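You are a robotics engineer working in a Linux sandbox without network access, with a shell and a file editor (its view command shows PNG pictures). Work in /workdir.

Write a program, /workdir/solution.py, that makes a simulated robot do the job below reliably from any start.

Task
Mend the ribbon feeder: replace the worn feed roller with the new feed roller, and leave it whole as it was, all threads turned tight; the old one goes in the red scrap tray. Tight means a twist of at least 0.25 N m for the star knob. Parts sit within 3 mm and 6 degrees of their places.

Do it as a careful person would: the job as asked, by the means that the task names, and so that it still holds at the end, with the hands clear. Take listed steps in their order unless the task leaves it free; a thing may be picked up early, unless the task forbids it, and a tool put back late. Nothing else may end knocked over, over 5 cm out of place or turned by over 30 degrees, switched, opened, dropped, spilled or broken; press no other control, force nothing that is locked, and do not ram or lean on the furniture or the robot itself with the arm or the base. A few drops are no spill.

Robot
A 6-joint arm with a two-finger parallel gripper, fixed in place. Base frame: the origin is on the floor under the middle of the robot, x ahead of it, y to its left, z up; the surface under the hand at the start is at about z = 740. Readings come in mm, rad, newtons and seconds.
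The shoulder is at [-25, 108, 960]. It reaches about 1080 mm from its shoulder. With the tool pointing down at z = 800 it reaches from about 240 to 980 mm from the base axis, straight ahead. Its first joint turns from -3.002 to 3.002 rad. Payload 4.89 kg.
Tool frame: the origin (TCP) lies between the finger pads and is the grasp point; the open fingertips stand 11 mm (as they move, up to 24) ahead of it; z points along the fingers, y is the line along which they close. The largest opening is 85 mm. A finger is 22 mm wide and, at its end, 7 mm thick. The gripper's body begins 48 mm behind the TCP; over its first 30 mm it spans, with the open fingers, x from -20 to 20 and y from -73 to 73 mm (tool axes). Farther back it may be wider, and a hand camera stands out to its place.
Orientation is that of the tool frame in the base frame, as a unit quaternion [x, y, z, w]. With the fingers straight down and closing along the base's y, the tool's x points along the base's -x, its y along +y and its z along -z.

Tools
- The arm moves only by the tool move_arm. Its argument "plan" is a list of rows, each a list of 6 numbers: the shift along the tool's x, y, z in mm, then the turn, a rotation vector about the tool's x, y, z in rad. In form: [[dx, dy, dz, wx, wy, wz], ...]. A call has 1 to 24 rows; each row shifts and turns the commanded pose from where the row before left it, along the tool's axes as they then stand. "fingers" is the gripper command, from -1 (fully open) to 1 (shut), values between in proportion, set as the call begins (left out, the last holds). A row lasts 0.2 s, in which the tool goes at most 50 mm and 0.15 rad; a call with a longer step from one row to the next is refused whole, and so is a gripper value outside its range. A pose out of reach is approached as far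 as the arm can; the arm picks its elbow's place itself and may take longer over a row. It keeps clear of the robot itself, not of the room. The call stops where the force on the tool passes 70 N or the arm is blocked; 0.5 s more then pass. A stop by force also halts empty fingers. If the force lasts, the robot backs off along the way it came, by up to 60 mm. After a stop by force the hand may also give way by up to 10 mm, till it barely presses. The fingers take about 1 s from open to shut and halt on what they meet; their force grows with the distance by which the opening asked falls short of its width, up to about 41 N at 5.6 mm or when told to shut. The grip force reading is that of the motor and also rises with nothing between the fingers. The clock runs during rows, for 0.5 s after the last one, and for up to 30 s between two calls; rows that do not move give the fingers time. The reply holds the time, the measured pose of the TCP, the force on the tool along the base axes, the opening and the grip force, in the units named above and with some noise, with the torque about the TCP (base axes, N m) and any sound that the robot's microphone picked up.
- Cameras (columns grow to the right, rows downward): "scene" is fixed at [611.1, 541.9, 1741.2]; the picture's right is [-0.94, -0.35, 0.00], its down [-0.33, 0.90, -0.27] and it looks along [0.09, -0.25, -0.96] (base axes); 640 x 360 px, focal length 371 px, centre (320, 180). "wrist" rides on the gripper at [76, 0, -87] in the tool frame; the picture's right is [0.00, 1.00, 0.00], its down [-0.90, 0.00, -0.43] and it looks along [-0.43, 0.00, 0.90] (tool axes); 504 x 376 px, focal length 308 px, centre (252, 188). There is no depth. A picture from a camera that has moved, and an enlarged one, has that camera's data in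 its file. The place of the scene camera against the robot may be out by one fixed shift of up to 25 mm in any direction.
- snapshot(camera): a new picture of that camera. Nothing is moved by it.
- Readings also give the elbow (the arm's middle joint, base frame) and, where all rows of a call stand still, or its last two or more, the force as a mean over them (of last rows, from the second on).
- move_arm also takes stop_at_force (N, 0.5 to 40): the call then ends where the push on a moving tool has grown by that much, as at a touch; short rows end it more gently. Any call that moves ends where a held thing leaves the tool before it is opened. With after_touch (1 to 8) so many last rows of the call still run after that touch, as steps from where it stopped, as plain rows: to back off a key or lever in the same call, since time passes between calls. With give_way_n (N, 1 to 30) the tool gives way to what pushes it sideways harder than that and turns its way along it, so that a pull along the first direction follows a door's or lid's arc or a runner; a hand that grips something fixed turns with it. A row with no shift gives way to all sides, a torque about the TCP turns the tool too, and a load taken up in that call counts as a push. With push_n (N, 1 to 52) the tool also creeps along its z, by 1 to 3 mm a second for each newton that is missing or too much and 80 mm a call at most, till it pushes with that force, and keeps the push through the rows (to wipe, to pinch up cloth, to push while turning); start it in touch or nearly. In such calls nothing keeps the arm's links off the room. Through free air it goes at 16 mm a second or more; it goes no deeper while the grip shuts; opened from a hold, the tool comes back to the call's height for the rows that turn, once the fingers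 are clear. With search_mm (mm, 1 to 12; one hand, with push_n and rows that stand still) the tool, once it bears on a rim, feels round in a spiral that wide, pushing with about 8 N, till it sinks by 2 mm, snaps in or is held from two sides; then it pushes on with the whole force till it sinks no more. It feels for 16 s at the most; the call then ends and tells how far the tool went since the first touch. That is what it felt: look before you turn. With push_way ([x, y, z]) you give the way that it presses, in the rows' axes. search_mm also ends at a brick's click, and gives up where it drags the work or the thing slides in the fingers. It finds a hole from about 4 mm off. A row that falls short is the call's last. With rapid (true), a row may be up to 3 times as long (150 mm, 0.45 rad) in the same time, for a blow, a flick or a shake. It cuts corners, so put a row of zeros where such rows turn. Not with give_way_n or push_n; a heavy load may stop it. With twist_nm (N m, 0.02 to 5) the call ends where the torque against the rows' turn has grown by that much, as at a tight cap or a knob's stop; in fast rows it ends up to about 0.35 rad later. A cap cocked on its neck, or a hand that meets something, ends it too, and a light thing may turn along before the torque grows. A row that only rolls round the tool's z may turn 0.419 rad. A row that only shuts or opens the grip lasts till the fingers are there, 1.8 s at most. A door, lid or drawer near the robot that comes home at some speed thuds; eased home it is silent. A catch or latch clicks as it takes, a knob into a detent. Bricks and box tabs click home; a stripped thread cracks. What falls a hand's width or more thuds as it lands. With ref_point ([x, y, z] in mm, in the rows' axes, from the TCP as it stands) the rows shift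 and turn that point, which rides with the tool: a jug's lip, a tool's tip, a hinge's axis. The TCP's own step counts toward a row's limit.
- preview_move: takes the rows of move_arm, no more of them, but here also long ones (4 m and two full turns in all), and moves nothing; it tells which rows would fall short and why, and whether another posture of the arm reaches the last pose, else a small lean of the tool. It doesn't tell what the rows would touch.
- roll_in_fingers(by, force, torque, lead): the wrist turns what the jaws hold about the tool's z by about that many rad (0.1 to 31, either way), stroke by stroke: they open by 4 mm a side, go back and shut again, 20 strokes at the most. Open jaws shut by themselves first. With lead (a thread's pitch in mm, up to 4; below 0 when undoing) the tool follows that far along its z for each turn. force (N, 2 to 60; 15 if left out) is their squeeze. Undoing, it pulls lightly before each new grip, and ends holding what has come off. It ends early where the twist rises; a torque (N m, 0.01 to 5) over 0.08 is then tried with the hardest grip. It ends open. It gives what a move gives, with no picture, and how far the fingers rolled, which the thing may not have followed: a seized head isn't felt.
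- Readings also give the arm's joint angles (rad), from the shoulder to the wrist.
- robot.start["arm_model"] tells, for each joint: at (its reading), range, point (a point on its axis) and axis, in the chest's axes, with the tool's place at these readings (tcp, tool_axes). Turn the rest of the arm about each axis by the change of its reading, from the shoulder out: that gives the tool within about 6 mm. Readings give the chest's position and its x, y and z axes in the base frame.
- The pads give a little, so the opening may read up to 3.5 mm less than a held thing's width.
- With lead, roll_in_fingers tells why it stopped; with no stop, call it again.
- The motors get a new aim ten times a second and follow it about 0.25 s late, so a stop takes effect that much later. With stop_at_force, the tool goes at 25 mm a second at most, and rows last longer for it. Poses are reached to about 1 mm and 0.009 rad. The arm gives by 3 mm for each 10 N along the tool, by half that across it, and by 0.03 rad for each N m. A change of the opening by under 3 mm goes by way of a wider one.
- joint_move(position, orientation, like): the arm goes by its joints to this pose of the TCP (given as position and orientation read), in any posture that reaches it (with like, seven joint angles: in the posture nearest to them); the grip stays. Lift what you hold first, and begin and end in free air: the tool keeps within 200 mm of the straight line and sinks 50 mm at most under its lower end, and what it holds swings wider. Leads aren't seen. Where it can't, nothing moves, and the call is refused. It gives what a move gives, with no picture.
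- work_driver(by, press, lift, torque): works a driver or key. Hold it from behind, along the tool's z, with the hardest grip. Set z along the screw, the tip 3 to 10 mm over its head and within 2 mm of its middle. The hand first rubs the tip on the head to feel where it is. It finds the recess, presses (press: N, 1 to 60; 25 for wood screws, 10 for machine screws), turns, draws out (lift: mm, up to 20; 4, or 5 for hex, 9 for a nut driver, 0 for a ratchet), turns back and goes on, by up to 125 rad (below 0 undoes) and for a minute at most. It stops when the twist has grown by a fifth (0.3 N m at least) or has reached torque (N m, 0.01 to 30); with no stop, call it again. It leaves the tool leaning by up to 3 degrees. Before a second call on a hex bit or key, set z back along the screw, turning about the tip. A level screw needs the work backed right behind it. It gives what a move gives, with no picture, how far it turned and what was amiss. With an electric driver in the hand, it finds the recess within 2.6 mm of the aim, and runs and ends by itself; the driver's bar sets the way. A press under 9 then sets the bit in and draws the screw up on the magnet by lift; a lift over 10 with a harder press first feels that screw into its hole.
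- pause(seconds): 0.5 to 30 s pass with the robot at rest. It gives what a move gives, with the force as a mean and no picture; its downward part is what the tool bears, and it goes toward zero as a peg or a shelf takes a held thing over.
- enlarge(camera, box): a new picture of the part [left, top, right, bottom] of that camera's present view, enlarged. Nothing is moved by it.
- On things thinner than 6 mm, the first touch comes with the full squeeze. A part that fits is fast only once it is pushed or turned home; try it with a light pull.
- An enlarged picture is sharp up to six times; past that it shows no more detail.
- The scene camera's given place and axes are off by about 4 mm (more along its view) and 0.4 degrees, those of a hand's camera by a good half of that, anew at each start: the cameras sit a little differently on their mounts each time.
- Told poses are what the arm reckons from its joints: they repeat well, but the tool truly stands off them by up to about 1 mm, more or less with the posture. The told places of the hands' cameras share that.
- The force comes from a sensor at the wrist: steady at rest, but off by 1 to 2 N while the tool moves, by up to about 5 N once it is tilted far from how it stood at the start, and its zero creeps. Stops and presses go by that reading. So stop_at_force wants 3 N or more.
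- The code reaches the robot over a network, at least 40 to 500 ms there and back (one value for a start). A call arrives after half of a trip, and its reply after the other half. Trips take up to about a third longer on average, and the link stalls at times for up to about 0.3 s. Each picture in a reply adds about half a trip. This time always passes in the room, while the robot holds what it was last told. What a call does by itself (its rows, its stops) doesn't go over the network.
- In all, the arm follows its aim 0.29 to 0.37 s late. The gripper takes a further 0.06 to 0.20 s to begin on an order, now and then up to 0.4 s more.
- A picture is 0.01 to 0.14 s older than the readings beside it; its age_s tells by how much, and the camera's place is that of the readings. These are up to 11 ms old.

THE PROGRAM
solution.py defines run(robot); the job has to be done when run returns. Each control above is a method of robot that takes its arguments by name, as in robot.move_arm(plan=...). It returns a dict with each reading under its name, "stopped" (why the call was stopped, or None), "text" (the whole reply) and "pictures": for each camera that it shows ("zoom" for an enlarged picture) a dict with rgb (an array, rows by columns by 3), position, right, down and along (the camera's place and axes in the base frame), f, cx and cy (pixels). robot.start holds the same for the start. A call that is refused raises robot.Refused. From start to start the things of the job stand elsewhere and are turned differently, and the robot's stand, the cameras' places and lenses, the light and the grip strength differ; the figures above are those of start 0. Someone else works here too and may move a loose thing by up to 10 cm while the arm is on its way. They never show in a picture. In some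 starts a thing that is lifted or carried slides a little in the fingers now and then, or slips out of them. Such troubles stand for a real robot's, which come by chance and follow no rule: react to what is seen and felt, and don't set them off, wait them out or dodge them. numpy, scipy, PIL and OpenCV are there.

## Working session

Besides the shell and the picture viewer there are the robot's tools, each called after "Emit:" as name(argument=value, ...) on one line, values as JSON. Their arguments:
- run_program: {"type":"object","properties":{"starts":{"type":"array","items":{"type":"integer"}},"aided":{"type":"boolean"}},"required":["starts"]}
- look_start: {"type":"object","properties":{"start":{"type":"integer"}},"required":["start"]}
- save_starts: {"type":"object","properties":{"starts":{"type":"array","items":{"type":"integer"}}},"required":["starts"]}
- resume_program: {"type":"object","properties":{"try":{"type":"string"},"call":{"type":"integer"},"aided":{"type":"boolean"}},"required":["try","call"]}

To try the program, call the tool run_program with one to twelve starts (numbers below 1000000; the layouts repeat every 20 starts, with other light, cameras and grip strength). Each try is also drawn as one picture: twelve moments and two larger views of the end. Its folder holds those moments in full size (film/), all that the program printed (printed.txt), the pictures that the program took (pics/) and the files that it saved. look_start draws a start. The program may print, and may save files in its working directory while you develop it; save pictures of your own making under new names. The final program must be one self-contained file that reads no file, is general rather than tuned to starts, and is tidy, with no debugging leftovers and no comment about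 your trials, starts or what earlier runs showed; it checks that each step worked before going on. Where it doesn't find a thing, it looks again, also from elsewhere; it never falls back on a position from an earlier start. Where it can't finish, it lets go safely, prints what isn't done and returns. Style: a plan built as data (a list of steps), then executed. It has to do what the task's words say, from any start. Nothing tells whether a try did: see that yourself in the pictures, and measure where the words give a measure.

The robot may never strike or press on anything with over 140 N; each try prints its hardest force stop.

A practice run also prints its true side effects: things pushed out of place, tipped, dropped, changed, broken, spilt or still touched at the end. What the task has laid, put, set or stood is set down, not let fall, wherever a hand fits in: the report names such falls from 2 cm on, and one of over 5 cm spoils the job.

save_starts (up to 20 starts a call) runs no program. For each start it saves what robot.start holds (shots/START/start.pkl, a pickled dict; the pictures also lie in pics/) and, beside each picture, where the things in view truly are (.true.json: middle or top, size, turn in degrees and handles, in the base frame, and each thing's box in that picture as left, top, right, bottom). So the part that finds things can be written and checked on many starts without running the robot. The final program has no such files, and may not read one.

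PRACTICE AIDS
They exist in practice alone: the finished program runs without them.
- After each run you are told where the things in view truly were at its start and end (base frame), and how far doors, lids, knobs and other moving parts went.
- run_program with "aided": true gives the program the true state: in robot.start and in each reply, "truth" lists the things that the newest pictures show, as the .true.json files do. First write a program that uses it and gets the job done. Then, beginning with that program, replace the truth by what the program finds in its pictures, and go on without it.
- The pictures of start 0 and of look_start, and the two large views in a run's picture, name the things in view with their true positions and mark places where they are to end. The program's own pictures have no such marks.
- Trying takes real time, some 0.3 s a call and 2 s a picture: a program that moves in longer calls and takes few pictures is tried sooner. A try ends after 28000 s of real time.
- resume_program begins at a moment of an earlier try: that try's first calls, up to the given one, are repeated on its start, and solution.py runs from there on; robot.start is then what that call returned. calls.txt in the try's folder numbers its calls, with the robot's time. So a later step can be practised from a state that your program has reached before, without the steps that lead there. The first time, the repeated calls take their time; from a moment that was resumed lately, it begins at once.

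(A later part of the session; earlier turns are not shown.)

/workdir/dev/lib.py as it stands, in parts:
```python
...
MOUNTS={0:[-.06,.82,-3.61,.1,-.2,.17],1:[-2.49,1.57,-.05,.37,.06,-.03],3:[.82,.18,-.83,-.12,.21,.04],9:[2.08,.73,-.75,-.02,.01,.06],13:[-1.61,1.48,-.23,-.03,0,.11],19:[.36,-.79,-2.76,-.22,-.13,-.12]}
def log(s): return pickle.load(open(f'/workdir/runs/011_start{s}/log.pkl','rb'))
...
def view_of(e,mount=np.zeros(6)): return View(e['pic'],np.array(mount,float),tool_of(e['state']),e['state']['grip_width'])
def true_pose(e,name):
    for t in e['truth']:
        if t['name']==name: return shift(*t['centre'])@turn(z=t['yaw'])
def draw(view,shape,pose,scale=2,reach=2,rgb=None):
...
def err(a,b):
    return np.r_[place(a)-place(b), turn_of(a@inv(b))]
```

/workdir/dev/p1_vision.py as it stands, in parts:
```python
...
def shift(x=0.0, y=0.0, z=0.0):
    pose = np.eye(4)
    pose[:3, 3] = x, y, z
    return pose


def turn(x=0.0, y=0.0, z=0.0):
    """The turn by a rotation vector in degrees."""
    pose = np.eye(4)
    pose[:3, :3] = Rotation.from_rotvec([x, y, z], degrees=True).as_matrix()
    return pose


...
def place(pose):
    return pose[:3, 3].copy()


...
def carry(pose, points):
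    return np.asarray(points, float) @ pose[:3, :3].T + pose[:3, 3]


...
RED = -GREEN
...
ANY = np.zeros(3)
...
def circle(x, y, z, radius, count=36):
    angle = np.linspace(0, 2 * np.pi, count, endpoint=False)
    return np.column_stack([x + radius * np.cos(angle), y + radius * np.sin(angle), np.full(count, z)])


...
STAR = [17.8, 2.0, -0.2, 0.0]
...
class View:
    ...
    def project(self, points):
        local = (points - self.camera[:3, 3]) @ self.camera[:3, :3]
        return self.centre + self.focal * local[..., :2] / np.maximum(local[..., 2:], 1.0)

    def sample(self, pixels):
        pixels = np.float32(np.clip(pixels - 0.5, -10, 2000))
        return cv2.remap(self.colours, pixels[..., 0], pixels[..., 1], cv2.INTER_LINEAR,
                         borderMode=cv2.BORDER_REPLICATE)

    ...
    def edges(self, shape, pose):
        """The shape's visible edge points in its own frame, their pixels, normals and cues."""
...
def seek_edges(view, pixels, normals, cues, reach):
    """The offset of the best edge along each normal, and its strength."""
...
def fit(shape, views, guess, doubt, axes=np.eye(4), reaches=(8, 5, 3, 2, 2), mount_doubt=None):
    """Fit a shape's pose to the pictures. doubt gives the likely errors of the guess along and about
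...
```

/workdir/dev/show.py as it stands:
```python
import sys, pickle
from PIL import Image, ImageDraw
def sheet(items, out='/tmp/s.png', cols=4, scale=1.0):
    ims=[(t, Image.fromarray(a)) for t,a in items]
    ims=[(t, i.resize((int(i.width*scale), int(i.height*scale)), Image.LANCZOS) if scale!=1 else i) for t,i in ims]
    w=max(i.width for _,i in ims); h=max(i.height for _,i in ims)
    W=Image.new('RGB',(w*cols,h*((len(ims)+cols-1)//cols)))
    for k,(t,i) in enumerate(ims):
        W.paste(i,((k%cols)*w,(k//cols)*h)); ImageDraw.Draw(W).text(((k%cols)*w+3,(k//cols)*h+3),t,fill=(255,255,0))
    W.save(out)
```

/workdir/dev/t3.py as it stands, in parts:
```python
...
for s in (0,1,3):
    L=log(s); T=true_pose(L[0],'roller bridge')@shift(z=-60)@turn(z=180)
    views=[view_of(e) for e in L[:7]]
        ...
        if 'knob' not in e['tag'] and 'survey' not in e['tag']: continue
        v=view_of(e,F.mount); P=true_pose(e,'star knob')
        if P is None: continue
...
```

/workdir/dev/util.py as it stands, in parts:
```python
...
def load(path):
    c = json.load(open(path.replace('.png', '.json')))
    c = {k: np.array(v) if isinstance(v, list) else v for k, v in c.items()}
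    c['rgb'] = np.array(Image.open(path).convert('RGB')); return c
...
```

View /tmp/s.png

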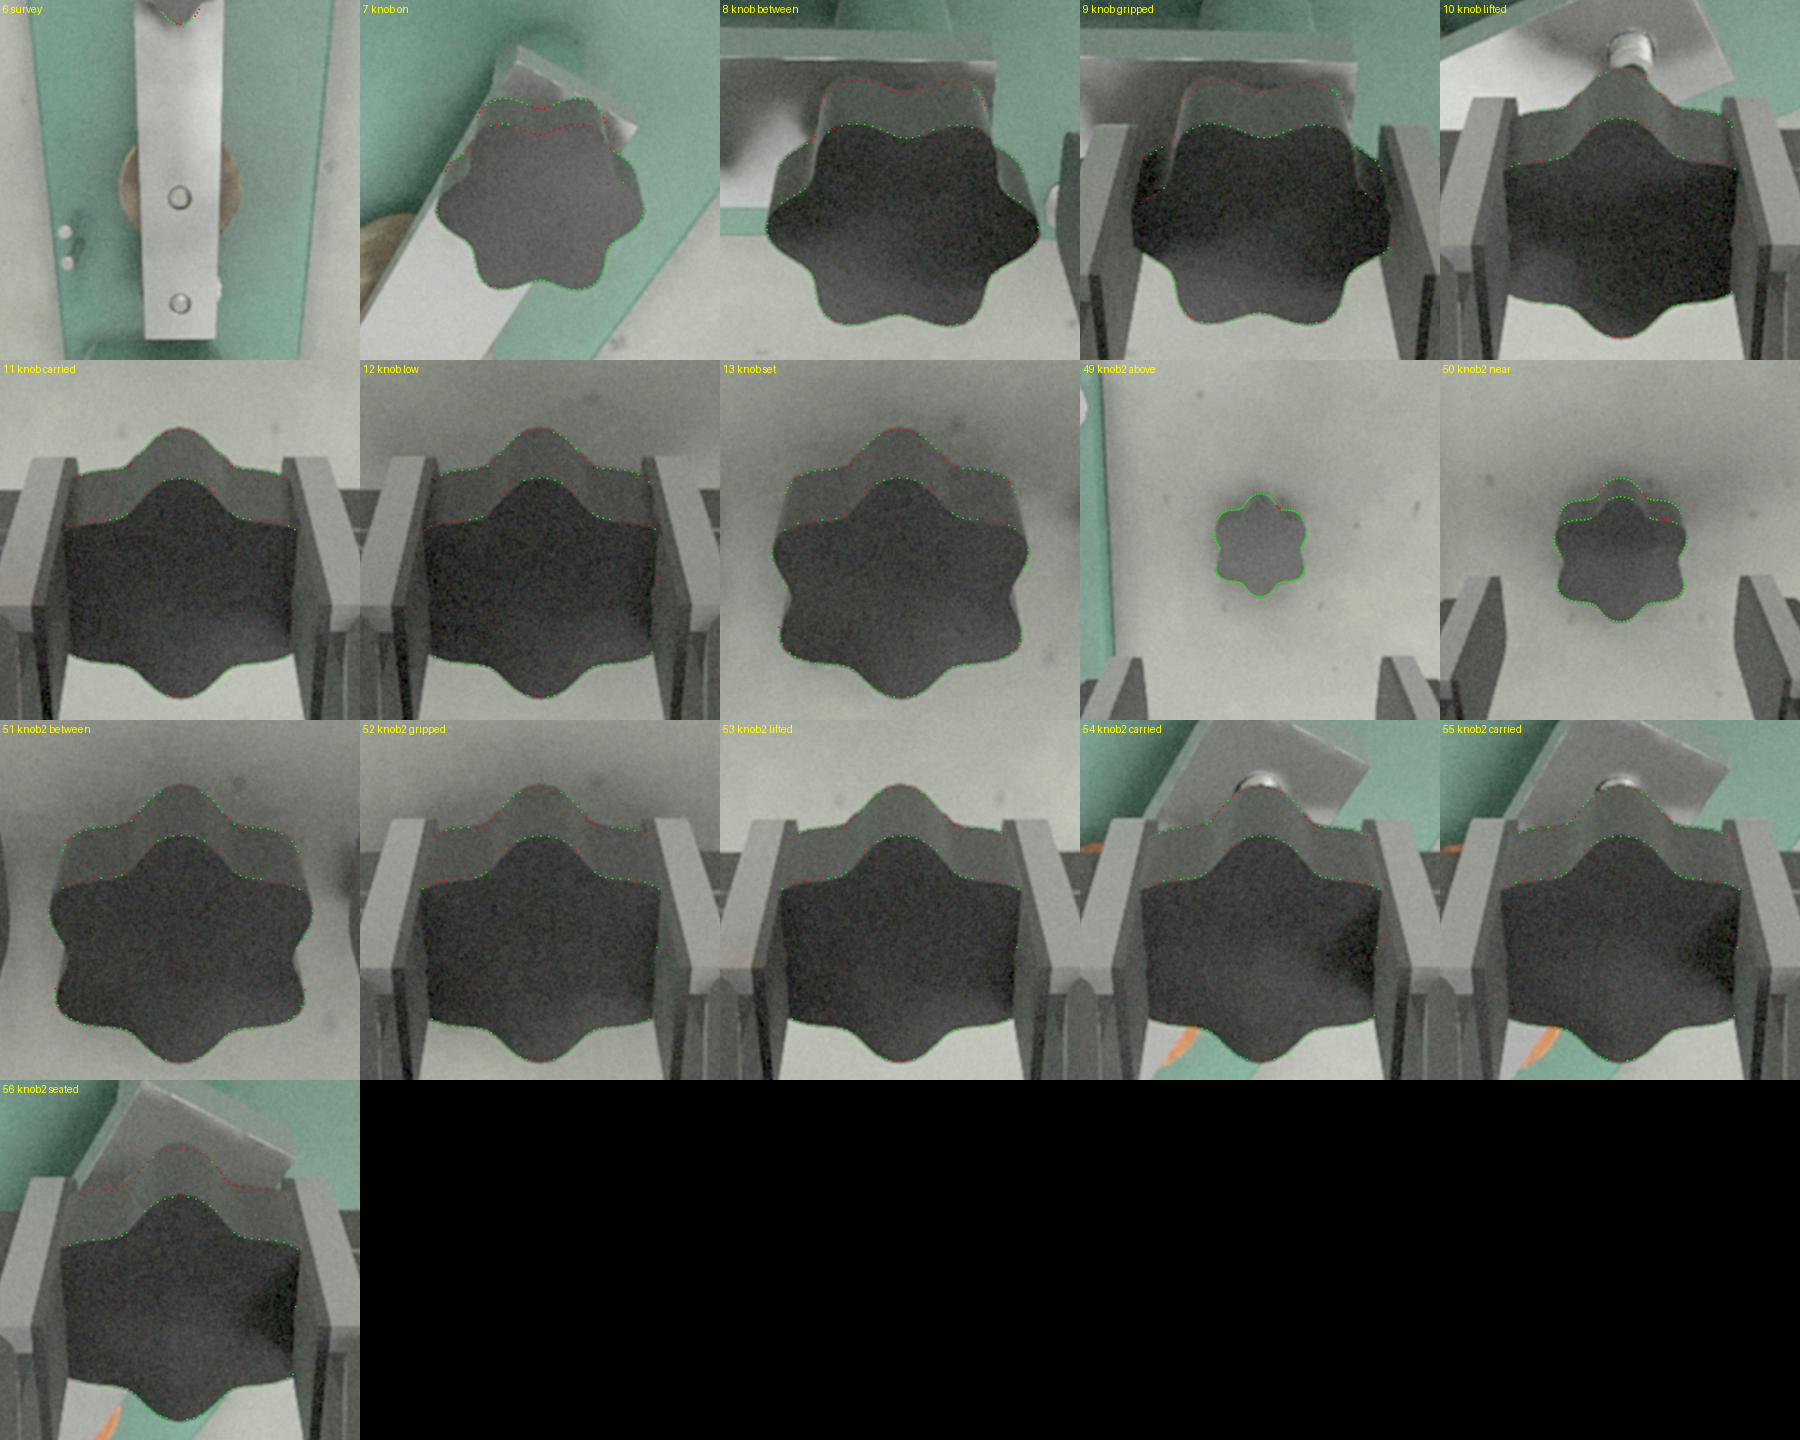

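```bash
cd /workdir && cat > dev/t4.py <<'EOF'
from lib import *
from scipy.optimize import minimize
data=[]
for s in (0,1,3):
    L=log(s); T=true_pose(L[0],'roller bridge')@shift(z=-60)@turn(z=180)
    views=[view_of(e) for e in L[:7]]
    F=fit(feeder_edges,views,T,[5,5,5,.15,.15,2],mount_doubt=[2.5]*3+[.3]*3)
    for i in (7,12,13,50,51,53):
        e=L[i]; data.append((view_of(e,F.mount),true_pose(e,'star knob')))
def cost(x):
    V.STAR[:]=x; c=[]
    for v,P in data:
        f=fit(knob_edges,[v],P,[3,3,.7,.3,.3,10],reaches=(5,3,2))
        pts,pix,nrm,cues=v.edges(knob_edges,f.pose); off,st=seek_edges(v,pix,nrm,cues,3)
        c.append(np.mean(np.minimum(off[st>4]**2,2.0)))
    return np.mean(c)
r=minimize(cost,[17.8,2.0,-0.2,0.0],method='Nelder-Mead',options=dict(maxfev=150,initial_simplex=np.array([17.8,2.0,-0.2,0.0])+np.vstack([np.zeros(4),np.diag([.2,.2,.2,.5])])))
print(r.x,r.fun,cost([17.8,2.0,-0.2,0.0]))
for x in ([17.9,2.1,0,0],[18,2,0,0],[17.9,1.9,0,0],[17.8,2,0,0]): print(x,cost(x))
EOF
time python3 dev/t4.py
```

```text
[17.84  2.1   0.01 -1.16] 0.09988222630614162 0.5547880669129367
[17.9, 2.1, 0, 0] 0.46102168806592064
[18, 2, 0, 0] 0.50739352556272
[17.9, 1.9, 0, 0] 0.5307000243891545
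[17.8, 2, 0, 0] 0.4546443430278
real	0m16.674s
user	0m16.299s
sys	0m0.193s
```

```bash
cd /workdir && cat > dev/t5.py <<'EOF'
from lib import *
from functools import partial
items=[]
worn=partial(roller_edges,cue=ANY); new=partial(roller_edges,cue=RED)
for s in (0,1,3):
    L=log(s); T=true_pose(L[0],'roller bridge')@shift(z=-60)@turn(z=180)
    views=[view_of(e) for e in L[:7]]
    F=fit(feeder_edges,views,T,[5,5,5,.15,.15,2],mount_doubt=[2.5]*3+[.3]*3)
    for i,e in enumerate(L):
        tag=e['tag']
        if 'bridge' in tag: sh,nm=bridge_edges,'roller bridge'
        elif 'worn' in tag or 'tray' in tag: sh,nm=worn,'worn feed roller'
        elif 'new' in tag: sh,nm=new,'new feed roller'
        else: continue
        v=view_of(e,F.mount); P=true_pose(e,nm)
        if P is None: continue
        if 'bridge' in tag: P=P@turn(z=180)
        f=fit(sh,[v],P,[3,3,1,.5,.5,5])
        if s!=3: print(s,i,e['tag'],err(f.pose,P),round(f.score,2), 'in tool', place(inv(v.tool)@f.pose))
        if s==0 and i in (14,16,18,21,22,24,26,28,30,31,32,33,35,38,39,40,42,45,47,48):
            im=draw(v,sh,f.pose,2,rgb=np.uint8(255*(e['pic']['rgb']/255)**0.7))
            items.append((f"{i} {e['tag']}",im[:,204:804]))
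sheet(items,'/tmp/s.png',7,0.45)
EOF
python3 dev/t5.py
```

```text
0 14 bridge1 above [0.6  0.47 0.61 0.2  0.   0.12] 0.96 in tool [ 1.16 -2.94 78.99]
0 15 bridge1 near [0.31 0.43 0.7  0.22 0.   0.07] 0.94 in tool [ 1.2  -2.37 58.6 ]
0 16 bridge1 between [ 0.15  0.33  0.46  0.22 -0.01  0.03] 0.91 in tool [ 0.86 -2.28 18.84]
0 17 bridge1 gripped [ 0.3   0.21  0.42  0.2  -0.03 -0.19] 0.89 in tool [ 0.34 -0.12 19.28]
0 18 bridge1 lifted [ 0.01 -0.06 -0.05  0.06  0.    0.3 ] 0.97 in tool [ 0.15 -0.28 19.45]
0 19 bridge1 carried [ 0.53  0.31 -0.38  0.12 -0.03  0.33] 0.97 in tool [ 0.17 -0.3  20.18]
0 20 bridge1 low [-0.04 -0.18  0.14  0.03 -0.    0.34] 0.97 in tool [ 0.25 -0.12 19.56]
0 21 bridge1 set [0.23 0.44 0.34 0.32 0.01 0.45] 0.89 in tool [ 0.13  0.   19.76]
0 22 worn above [ 0.63  0.05  0.36 -0.01 -0.06  0.44] 0.92 in tool [ -0.08  -2.42 106.74]
0 23 worn near [ 0.41 -0.43  0.85  0.08 -0.07  0.8 ] 0.82 in tool [ 0.82 -1.49 49.45]
0 24 worn between [ 0.3  -0.23  0.86 -0.02 -0.03  0.65] 0.68 in tool [ 0.82 -0.89  9.34]
0 25 worn gripped [ 0.76  0.4   1.02  0.02 -0.13  0.02] 0.68 in tool [ 1.17 -0.11  9.38]
0 26 worn lifted [ 0.5   0.71  1.28 -0.14 -0.07  0.6 ] 0.76 in tool [0.96 0.04 9.92]
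0 27 worn carried [ 0.43  0.04  1.07 -0.14 -0.12  0.2 ] 0.68 in tool [ 0.74 -0.22  9.33]
0 28 worn low [ 0.24  0.21  1.18 -0.16 -0.06  0.94] 0.69 in tool [0.66 0.07 9.82]
0 29 worn low [ 0.28  0.17  1.22 -0.11 -0.04 -0.32] 0.71 in tool [0.71 0.03 9.78]
0 30 tray after [ 1.14  0.48 -0.09 -0.   -0.02  0.57] 0.85 in tool [  0.54  -0.33 139.09]
0 31 new above [ 0.87  0.5   0.7  -0.03 -0.03 -0.01] 0.98 in tool [ -0.64   0.51 121.7 ]
0 32 new near [ 0.28  0.65  0.54 -0.24  0.    0.58] 0.99 in tool [-0.63  1.76 50.66]
0 33 new between [ 0.36  0.71  0.78 -0.42 -0.09  2.17] 1.0 in tool [-0.59  1.66 11.12]
0 34 new gripped [-0.04  0.79  0.81 -0.42 -0.1   1.32] 0.97 in tool [-0.65 -0.05 11.29]
0 35 new lifted [-0.04  0.69  0.31 -0.25 -0.12  0.97] 0.96 in tool [-0.64 -0.26 11.2 ]
0 36 new carried [ 0.72  0.64  0.78 -0.43 -0.19  1.53] 0.98 in tool [-0.49 -0.11 11.02]
0 37 new carried [ 0.72  0.53  0.85 -0.43 -0.18  1.51] 0.97 in tool [-0.68 -0.12 11.06]
0 38 new seated [ 0.15  0.15  1.13 -0.51 -0.21  1.22] 0.98 in tool [-0.07 -0.14 10.77]
0 39 new after [ 0.6  -0.12  1.6  -0.2  -0.09  0.59] 1.0 in tool [  0.92  -0.38 107.41]
0 40 bridge2 above [0.73 0.36 0.16 0.08 0.   0.46] 1.0 in tool [ -0.78  -1.84 135.33]
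0 41 bridge2 near [0.59 0.55 0.38 0.2  0.01 0.46] 0.93 in tool [-0.89 -0.82 59.92]
0 42 bridge2 between [0.48 0.48 0.21 0.3  0.02 0.44] 0.91 in tool [-0.89 -1.22 19.99]
0 43 bridge2 gripped [0.56 0.48 0.25 0.31 0.02 0.19] 0.92 in tool [-0.93 -0.39 20.25]
0 44 bridge2 lifted [-0.33  0.79 -0.06  0.38  0.01  0.21] 0.96 in tool [-0.85  0.1  20.36]
0 45 bridge2 carried [ 0.11  0.37  0.82  0.53 -0.01  0.31] 0.97 in tool [-0.91 -0.11 19.79]
0 46 bridge2 carried [ 0.12  0.28  0.73  0.53 -0.02  0.3 ] 0.97 in tool [-0.82 -0.12 19.98]
0 47 bridge2 seated [ 0.51  0.03  0.62  0.21 -0.02  0.25] 0.9 in tool [-0.57 -0.51 19.98]
0 48 bridge2 after [ 0.36  0.11  0.69  0.15 -0.    0.3 ] 0.99 in tool [-0.39  0.08 99.12]
1 14 bridge1 above [ 0.65 -1.    0.49  0.25  0.   -0.16] 0.97 in tool [ 2.99 -3.62 79.1 ]
1 15 bridge1 near [ 0.72 -0.92  0.5   0.24 -0.   -0.18] 0.95 in tool [ 3.   -3.33 58.4 ]
1 16 bridge1 between [ 0.92 -0.77  0.5   0.19 -0.03 -0.19] 0.95 in tool [ 2.22 -2.76 18.29]
1 17 bridge1 gripped [ 0.81 -1.02  0.8   0.21 -0.03 -0.54] 0.9 in tool [ 2.08 -0.23 18.81]
1 18 bridge1 lifted [ 0.84 -0.76  0.15 -0.04 -0.   -0.63] 0.97 in tool [ 1.58 -0.79 18.96]
1 19 bridge1 carried [ 1.26 -0.35  0.63  0.14  0.04 -0.61] 1.0 in tool [ 1.52 -0.47 19.57]
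1 20 bridge1 low [ 1.18 -0.3   0.19 -0.01  0.03 -0.6 ] 0.97 in tool [ 1.69 -0.89 19.12]
1 21 bridge1 set [ 0.65 -0.23  0.31  0.31  0.04 -0.64] 0.93 in tool [ 1.63 -0.96 19.8 ]
1 22 worn above [ 0.77 -1.33  0.42 -0.03 -0.02  1.11] 0.97 in tool [  1.85  -2.26 106.79]
1 23 worn near [ 0.91 -1.54  1.14 -0.01  0.08  0.9 ] 0.9 in tool [ 2.19 -2.28 48.97]
1 24 worn between [ 0.75 -1.09  0.97 -0.1   0.12  1.01] 0.86 in tool [ 2.11 -2.2   9.23]
1 25 worn gripped [ 0.27 -0.73  1.17 -0.16  0.08  0.14] 0.82 in tool [ 2.63 -0.77  9.54]
1 26 worn lifted [ 0.75 -0.6   0.77 -0.29  0.04  0.32] 0.93 in tool [ 2.41 -0.96  9.84]
1 27 worn carried [ 0.83 -0.23  1.34 -0.26  0.02  0.42] 0.91 in tool [ 2.23 -0.74  9.57]
1 28 worn low [ 0.96 -0.84  0.69 -0.27  0.07  0.22] 0.9 in tool [ 2.45 -0.86  9.82]
1 29 worn low [ 0.99 -0.92  0.82 -0.26  0.11  0.13] 0.94 in tool [ 2.53 -0.89  9.69]
1 30 tray after [ 0.95 -1.1   0.1  -0.04 -0.02  0.84] 0.91 in tool [  2.31   0.39 138.8 ]
1 31 new above [ 0.42 -1.08  0.49 -0.11  0.05 -0.61] 0.98 in tool [  2.04   2.27 123.01]
1 32 new near [ 0.72 -1.19  1.18 -0.23  0.15 -0.  ] 1.0 in tool [ 2.39  1.6  51.02]
1 33 new between [ 0.42 -1.06  1.07 -0.38  0.1   0.76] 0.98 in tool [ 2.63  1.04 11.03]
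1 34 new gripped [ 1.09 -1.09  1.03 -0.38  0.15 -0.54] 0.96 in tool [ 2.57 -0.55 11.28]
1 35 new lifted [ 0.63 -0.3   0.63 -0.35  0.16 -0.27] 0.94 in tool [ 2.59 -0.88 11.07]
1 36 new carried [ 0.8  -0.46  0.74 -0.49  0.09 -0.77] 0.95 in tool [ 2.64 -0.78 11.07]
1 37 new carried [ 1.52 -1.2   1.76 -0.52  0.08 -0.86] 0.96 in tool [ 2.67 -0.8  11.05]
1 38 new seated [ 0.59 -1.13  1.24 -0.51  0.   -0.82] 0.95 in tool [ 2.6  -0.67 10.96]
1 39 new after [ 0.24  0.6  -0.02 -0.01  0.03 -0.24] 0.21 in tool [-11.5    1.77  61.7 ]
1 40 bridge2 above [ 0.48 -0.59 -0.05  0.14 -0.01 -0.6 ] 1.0 in tool [  0.54  -1.15 134.15]
1 41 bridge2 near [ 0.44 -0.43  0.07  0.37  0.   -0.63] 0.98 in tool [ 0.36 -1.07 58.72]
1 42 bridge2 between [ 0.94 -0.26  0.46  0.24  0.01 -0.63] 0.91 in tool [ 0.34 -1.1  18.53]
1 43 bridge2 gripped [ 0.63 -0.24  0.45  0.25  0.02 -0.08] 0.94 in tool [ 0.32 -0.9  18.74]
1 44 bridge2 lifted [ 1.22 -0.32  0.08  0.35  0.01 -0.07] 1.0 in tool [ 0.3  -0.99 18.71]
1 45 bridge2 carried [ 0.73 -1.19  0.07  0.03 -0.01  0.01] 0.99 in tool [ 0.14 -0.53 18.93]
1 46 bridge2 carried [ 0.39 -1.15  0.76  0.08 -0.01  0.02] 0.99 in tool [ 0.35 -0.48 18.74]
1 47 bridge2 seated [ 0.91 -0.8   0.61  0.15 -0.02  0.03] 0.94 in tool [ 0.28 -0.63 18.79]
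1 48 bridge2 after [ 0.66 -0.81  0.15  0.23 -0.01  0.06] 0.98 in tool [ 1.34 -1.06 99.55]
```

View /tmp/s.png

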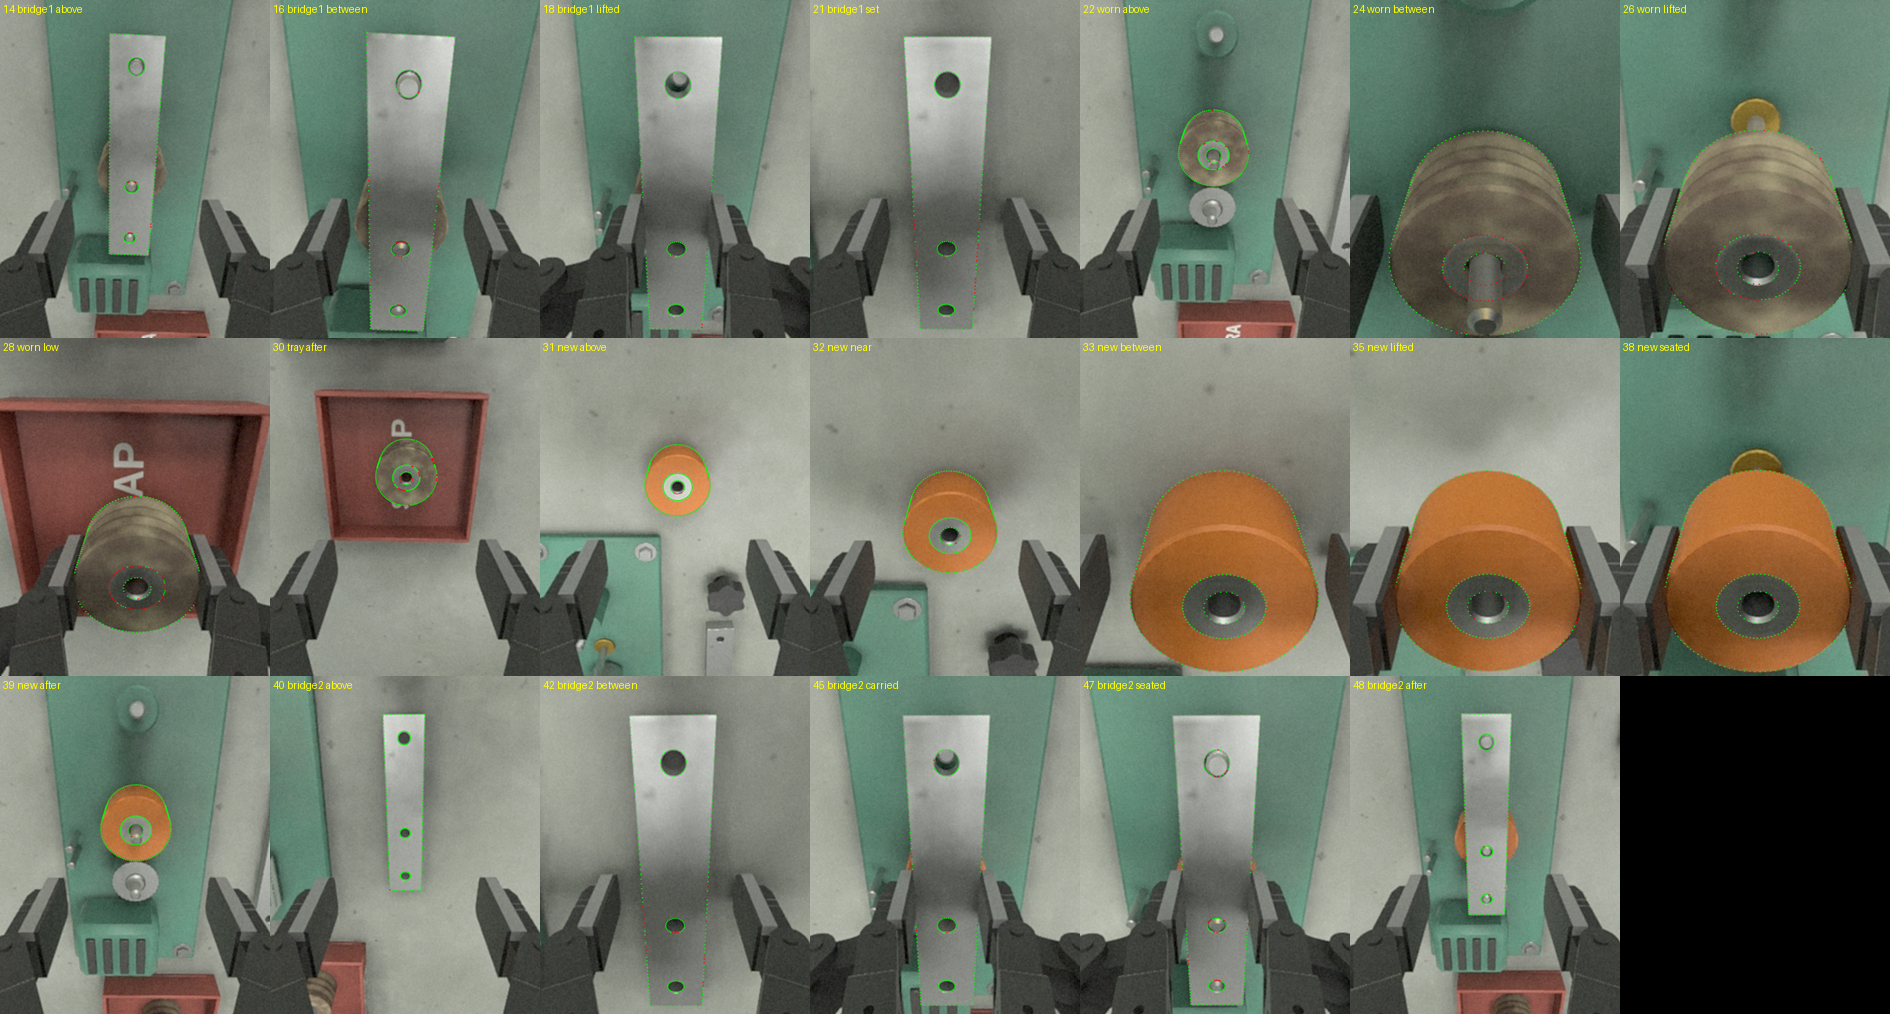

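```bash
cd /workdir && cat > dev/t6.py <<'EOF'
from lib import *
for i in range(20):
    s=pickle.load(open(f'shots/{i}/start.pkl','rb'))
    t={x['name']:x for x in json.load(open(f'shots/{i}/pics/000_scene.true.json'))['things']}
    if i==0: print(s['arm_model']); print(s.keys())
    b=np.array(t['roller bridge']['centre']); 
    n=np.array(t['new feed roller']['centre']) if 'new feed roller' in t else None
    lf=t.get('leaflet')
    out=''
    if lf and n is not None:
        C=shift(*lf['centre'])@turn(z=lf['yaw']); out=carry(inv(C),[n,b])[:,:2].round().tolist()
    print(i,s['chest position'],s['position'],s['orientation'],b[:2],None if n is None else (n-b)[:2],out,[k for k in t if k not in('roller bridge','new feed roller','leaflet','star knob','worn feed roller','red scrap tray','scrap tray')])
L=log(0); print([e['state']['orientation'] for e in L[:7]]); print(L[3]['state']['text'])
EOF
python3 dev/t6.py; cat runs/012_start3/printed.txt | tail -9
```

```text
{'at': [0.66724, 0.19356, 0.0, 1.60082, 1.7942, 1.57097, 0.66741], 'range': [[-2.96706, 2.96706], [-1.65806, 1.95477], [0.0, 0.0], [0.03491, 2.86234], [-1.15192, 4.76475], [-2.96706, 2.96706], [-3.05433, 3.05433]], 'point': [[60.0, 0.0, 0.0], [-25.4, 108.4, 0.0], [-25.4, 108.4, 0.0], [119.9, 56.1, 417.1], [420.1, 292.6, 330.1], [341.5, 392.4, 330.1], [420.1, 454.3, 230.1]], 'axis': [[0.0, 0.0, 1.0], [-0.6189, 0.7855, 0.0], [0.0, 0.0, 0.0], [-0.6189, 0.7855, 0.0], [0.6189, -0.7855, 0.0], [-0.7855, -0.6189, 0.0001], [0.0, -0.0002, -1.0]], 'slides': [False, False, False, False, False, False, False], 'tcp': [420.1, 454.2, 88.1], 'tool_axes': [[-1.0, 0.0, 0.0], [0.0, 1.0, -0.0002], [0.0, -0.0002, -1.0]]}
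dict_keys(['stopped', 'text', 't', 'position', 'orientation', 'ft_force', 'ft_torque', 'grip_width', 'finger_force', 'joint angles', 'elbow', 'chest position', 'chest axes', 'pictures', 'arm_model'])
0 [-0.2, -0.0, 959.9] [420.2, 454.2, 1048.1] [0.0, 1.0, 0.0, 0.0] [780. 270.] [ -80. -185.]  []
1 [0.0, -0.1, 960.2] [377.5, 408.2, 1098.3] [0.0, 1.0, 0.0, 0.0] [680. 320.] [  38. -171.]  []
2 [-0.0, 0.0, 960.1] [627.5, 125.6, 1050.7] [0.0, 1.0, 0.0, -0.001] [630. 270.] [ -82. -181.] [[173.0, -400.0], [-0.0, -302.0]] []
3 [0.0, -0.1, 959.9] [420.4, 463.4, 1074.7] [0.0, 1.0, 0.0, 0.0] [730. 370.] [  17. -193.]  []
4 [-0.2, -0.1, 960.0] [549.3, -112.5, 1096.9] [0.0, 1.0, 0.0, 0.0] [630. 270.] [  30. -208.]  []
5 [0.0, -0.1, 960.0] [486.6, 391.7, 1046.6] [0.0, 1.0, 0.0, 0.0] [680. 370.] [  70. -293.]  []
6 [0.0, 0.1, 959.9] [583.7, -192.8, 1047.3] [0.0, 1.0, 0.0, -0.001] [730. 270.] [ -81. -175.]  []
7 [0.1, 0.1, 960.0] [535.5, 167.2, 1080.7] [0.0, 1.0, 0.0, 0.001] [630. 270.] [ -43. -241.]  []
8 [-0.2, -0.1, 959.9] [606.5, 183.3, 1113.3] [-0.001, 1.0, 0.0, 0.0] [680. 320.] [-203.  -98.]  []
9 [0.0, -0.2, 960.0] [567.5, 5.2, 1056.2] [-0.002, 1.0, -0.001, 0.0] [680. 370.] [141.  70.]  []
10 [-0.2, -0.1, 960.0] [540.0, -123.9, 1112.2] [-0.001, 1.0, 0.0, 0.001] [580. 270.] [ -40. -153.]  []
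11 [0.1, -0.1, 959.9] [546.4, -198.9, 1112.1] [0.0, 1.0, 0.0, 0.0] [780. 270.] [ -71. -311.]  []
12 [0.1, -0.0, 959.9] [583.2, -52.8, 1061.5] [0.0, 1.0, 0.0, 0.0] [730. 320.] [ -47. -175.]  []
13 [-0.1, -0.0, 960.1] [404.1, 230.0, 1056.9] [0.0, 1.0, 0.0, 0.0] [730. 370.] [-110.   19.]  []
14 [0.1, -0.0, 960.0] [516.6, 308.8, 1072.3] [0.0, 1.0, 0.0, 0.0] [730. 220.] [-145. -186.]  []
15 [-0.1, -0.0, 960.0] [621.0, -82.3, 1041.2] [0.0, 1.0, 0.0, 0.0] [630. 220.] [ -34. -309.]  []
16 [0.0, -0.2, 959.9] [557.8, 58.2, 1018.6] [0.0, 1.0, 0.0, 0.0] [730. 270.] [-118. -206.]  []
17 [0.1, 0.1, 960.1] [445.5, -114.9, 1071.5] [0.0, 1.0, 0.0, 0.0] [780. 320.] [ -59. -250.]  []
18 [0.0, -0.1, 959.9] [274.8, 389.6, 1110.0] [0.0, 1.0, 0.001, 0.001] [630. 270.] [ -12. -179.]  []
19 [-0.1, -0.0, 959.8] [139.7, -542.9, 1108.7] [0.0, 1.0, -0.001, 0.0] [ 630. -430.] [-97. -35.]  []
[[0.0, 1.0, 0.0, -0.001], [0.0, 1.0, 0.0, 0.001], [0.0, 1.0, 0.0, 0.0], [0.0, 0.984, 0.0, -0.179], [-0.001, 0.99, 0.0, 0.138], [0.706, 0.708, 0.006, 0.006], [-0.706, 0.708, -0.005, 0.005]]
t: 10.1
position: [818.3, 290.7, 911.1]
orientation: [0.0, 0.984, 0.0, -0.179]
ft_force: [0.6, 0.0, -0.2]
ft_torque: [0.03, 0.08, 0.01]
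grip_width: 85.2
finger_force: 0.0
joint angles: [0.182, 1.269, 0.0, 0.08, 0.995, 1.508, 0.169]
elbow: [458.1, 80.0, 1086.0]
joints allow a turn about the tool's z of: [2.793, -3.142]
chest position: [-0.2, -0.0, 959.9]
chest axes: [[1.0, 0.0, 0.0], [0.0, 1.0, 0.0], [0.0, 0.0, 1.0]]
stopped in row 1: the force on the tool changed by as much as was asked; the commanded pose now lies on the row's line, as far along as the tool got
[693.9, 655.3, 771.8] [0.8, -0.4, 0.1]
[693.9, 655.3, 791.3] [0.5, -0.6, -1.8]
[694.1, 655.7, 771.7] [0.7, 0.1, 1.1] stopped in row 1: the force on the tool changed by as much as was asked; the commanded pose now lies on the row's line, as far along as the tool got
[694.0, 655.7, 791.1] [-0.2, -0.2, -1.4]
[694.2, 655.5, 771.6] [0.1, -0.2, 0.6] stopped in row 2: the force on the tool changed by as much as was asked; the commanded pose now lies on the row's line, as far along as the tool got
[694.0, 655.6, 791.4] [0.8, -0.7, -0.9]
[694.3, 655.7, 771.6] [0.6, -0.2, 0.7] stopped in row 4: the force on the tool changed by as much as was asked; the commanded pose now lies on the row's line, as far along as the tool got
[694.2, 655.6, 791.2] [-0.3, -0.1, -0.9]
```

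```bash
cd /workdir && cat > dev/t7.py <<'EOF'
from lib import *
def col(v,P,pts): 
    c=v.sample(v.project(carry(P,pts))[None])[0]; m=np.median(c,0); l=np.log(m+12); return m.round(), (l-l.mean()).round(2)
for s in (0,1,3):
    L=log(s); T=true_pose(L[0],'roller bridge')@shift(z=-60)@turn(z=180)
    m=MOUNTS[s]
    print(s,'table',*col(view_of(L[0],m),T,circle(0,110,0,20)),'plate',*col(view_of(L[0],m),T,circle(-30,45,12,10)))
    for i in (22,24,27,30): print('  worn',*col(view_of(L[i],m),true_pose(L[i],'worn feed roller'),circle(0,0,17,18)))
    for i in (31,33): print('  new',*col(view_of(L[i],m),true_pose(L[i],'new feed roller'),circle(0,0,17,18)))
    for i in (0,49,51): print('  knob',*col(view_of(L[i],m),true_pose(L[i],'star knob'),circle(0,0,13,10)))
    print('  tray',*col(view_of(L[30],m),true_pose(L[30],'scrap tray'),circle(0,0,-11,45)))
EOF
python3 dev/t7.py; grep -h -i "leaflet" runs/011_start*/printed.txt | head; python3 - <<'EOF'
import json,glob,numpy as np
for i in range(20):
    t={x['name']:x for f in glob.glob(f'/workdir/shots/{i}/pics/*.true.json') for x in json.load(open(f))['things']}
    print(i,t['roller bridge']['centre'][:2],t.get('new feed roller',{}).get('centre'),t.get('leaflet',{}).get('centre'),t.get('leaflet',{}).get('yaw'))
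EOF
```

```text
0 table [141. 144. 132.] [ 0.01  0.03 -0.05] plate [ 86. 116.  99.] [-0.13  0.14 -0.01]
  worn [84. 73. 55.] [ 0.16  0.04 -0.2 ]
  worn [55. 46. 38.] [ 0.14  0.01 -0.15]
  worn [50. 43. 33.] [ 0.15  0.03 -0.17]
  worn [75. 66. 50.] [ 0.15  0.04 -0.19]
  new [207. 108.  49.] [ 0.62  0.03 -0.65]
  new [139.  66.  23.] [ 0.71  0.05 -0.76]
  knob [55. 56. 53.] [ 0.01  0.01 -0.02]
  knob [54. 55. 52.] [ 0.    0.01 -0.02]
  knob [17. 18. 17.] [ 0.01  0.02 -0.02]
  tray [80. 41. 35.] [ 0.41 -0.14 -0.27]
1 table [176. 177. 160.] [ 0.03  0.03 -0.06] plate [107. 140. 116.] [-0.11  0.14 -0.03]
  worn [106.  91.  68.] [ 0.18  0.04 -0.21]
  worn [69. 61. 47.] [ 0.14  0.04 -0.18]
  worn [66. 56. 43.] [ 0.16  0.03 -0.19]
  worn [98. 84. 63.] [ 0.17  0.04 -0.21]
  new [230. 128.  59.] [ 0.59  0.04 -0.64]
  new [172.  85.  31.] [ 0.7   0.06 -0.76]
  knob [68. 67. 63.] [ 0.02  0.02 -0.04]
  knob [68. 68. 63.] [ 0.03  0.01 -0.04]
  knob [25. 26. 23.] [ 0.02  0.03 -0.05]
  tray [104.  55.  47.] [ 0.41 -0.14 -0.27]
3 table [137. 142. 125.] [ 0.02  0.05 -0.07] plate [ 85. 115.  94.] [-0.12  0.15 -0.03]
  worn [82. 72. 53.] [ 0.16  0.05 -0.21]
  worn [57. 51. 37.] [ 0.15  0.05 -0.2 ]
  worn [50. 44. 32.] [ 0.14  0.05 -0.19]
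  worn [74. 66. 47.] [ 0.15  0.06 -0.21]
  new [193. 101.  43.] [ 0.64  0.05 -0.68]
  new [116.  57.  19.] [ 0.68  0.06 -0.74]
  knob [55. 56. 51.] [ 0.01  0.03 -0.04]
  knob [50. 52. 48.] [ 0.    0.03 -0.04]
  knob [15. 16. 14.] [ 0.01  0.04 -0.06]
  tray [72. 37. 31.] [ 0.4  -0.14 -0.27]
0 [780.0, 270.0] [700.0, 85.0, 757.0] None None
1 [680.0, 320.0] [718.0, 149.0, 757.0] None None
2 [630.0, 270.0] [548.0, 89.0, 757.0] [931.0, 296.0, 873.0] -85.0
3 [730.0, 370.0] [747.0, 177.0, 757.0] None None
4 [630.0, 270.0] [660.0, 62.0, 757.0] None None
5 [680.0, 370.0] [750.0, 77.0, 757.0] None None
6 [730.0, 270.0] [649.0, 95.0, 757.0] None None
7 [630.0, 270.0] [587.0, 29.0, 757.0] None None
8 [680.0, 320.0] [477.0, 222.0, 757.0] None None
9 [680.0, 370.0] [821.0, 440.0, 757.0] None None
10 [580.0, 270.0] [540.0, 117.0, 757.0] None None
11 [780.0, 270.0] [709.0, -41.0, 757.0] None None
12 [730.0, 320.0] [683.0, 145.0, 757.0] None None
13 [730.0, 370.0] [620.0, 389.0, 757.0] None None
14 [730.0, 220.0] [585.0, 34.0, 757.0] None None
15 [630.0, 220.0] [596.0, -89.0, 757.0] None None
16 [730.0, 270.0] [612.0, 64.0, 757.0] None None
17 [780.0, 320.0] [721.0, 70.0, 757.0] None None
18 [630.0, 270.0] [618.0, 91.0, 757.0] None None
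19 [630.0, -430.0] [533.0, -465.0, 757.0] None None
```

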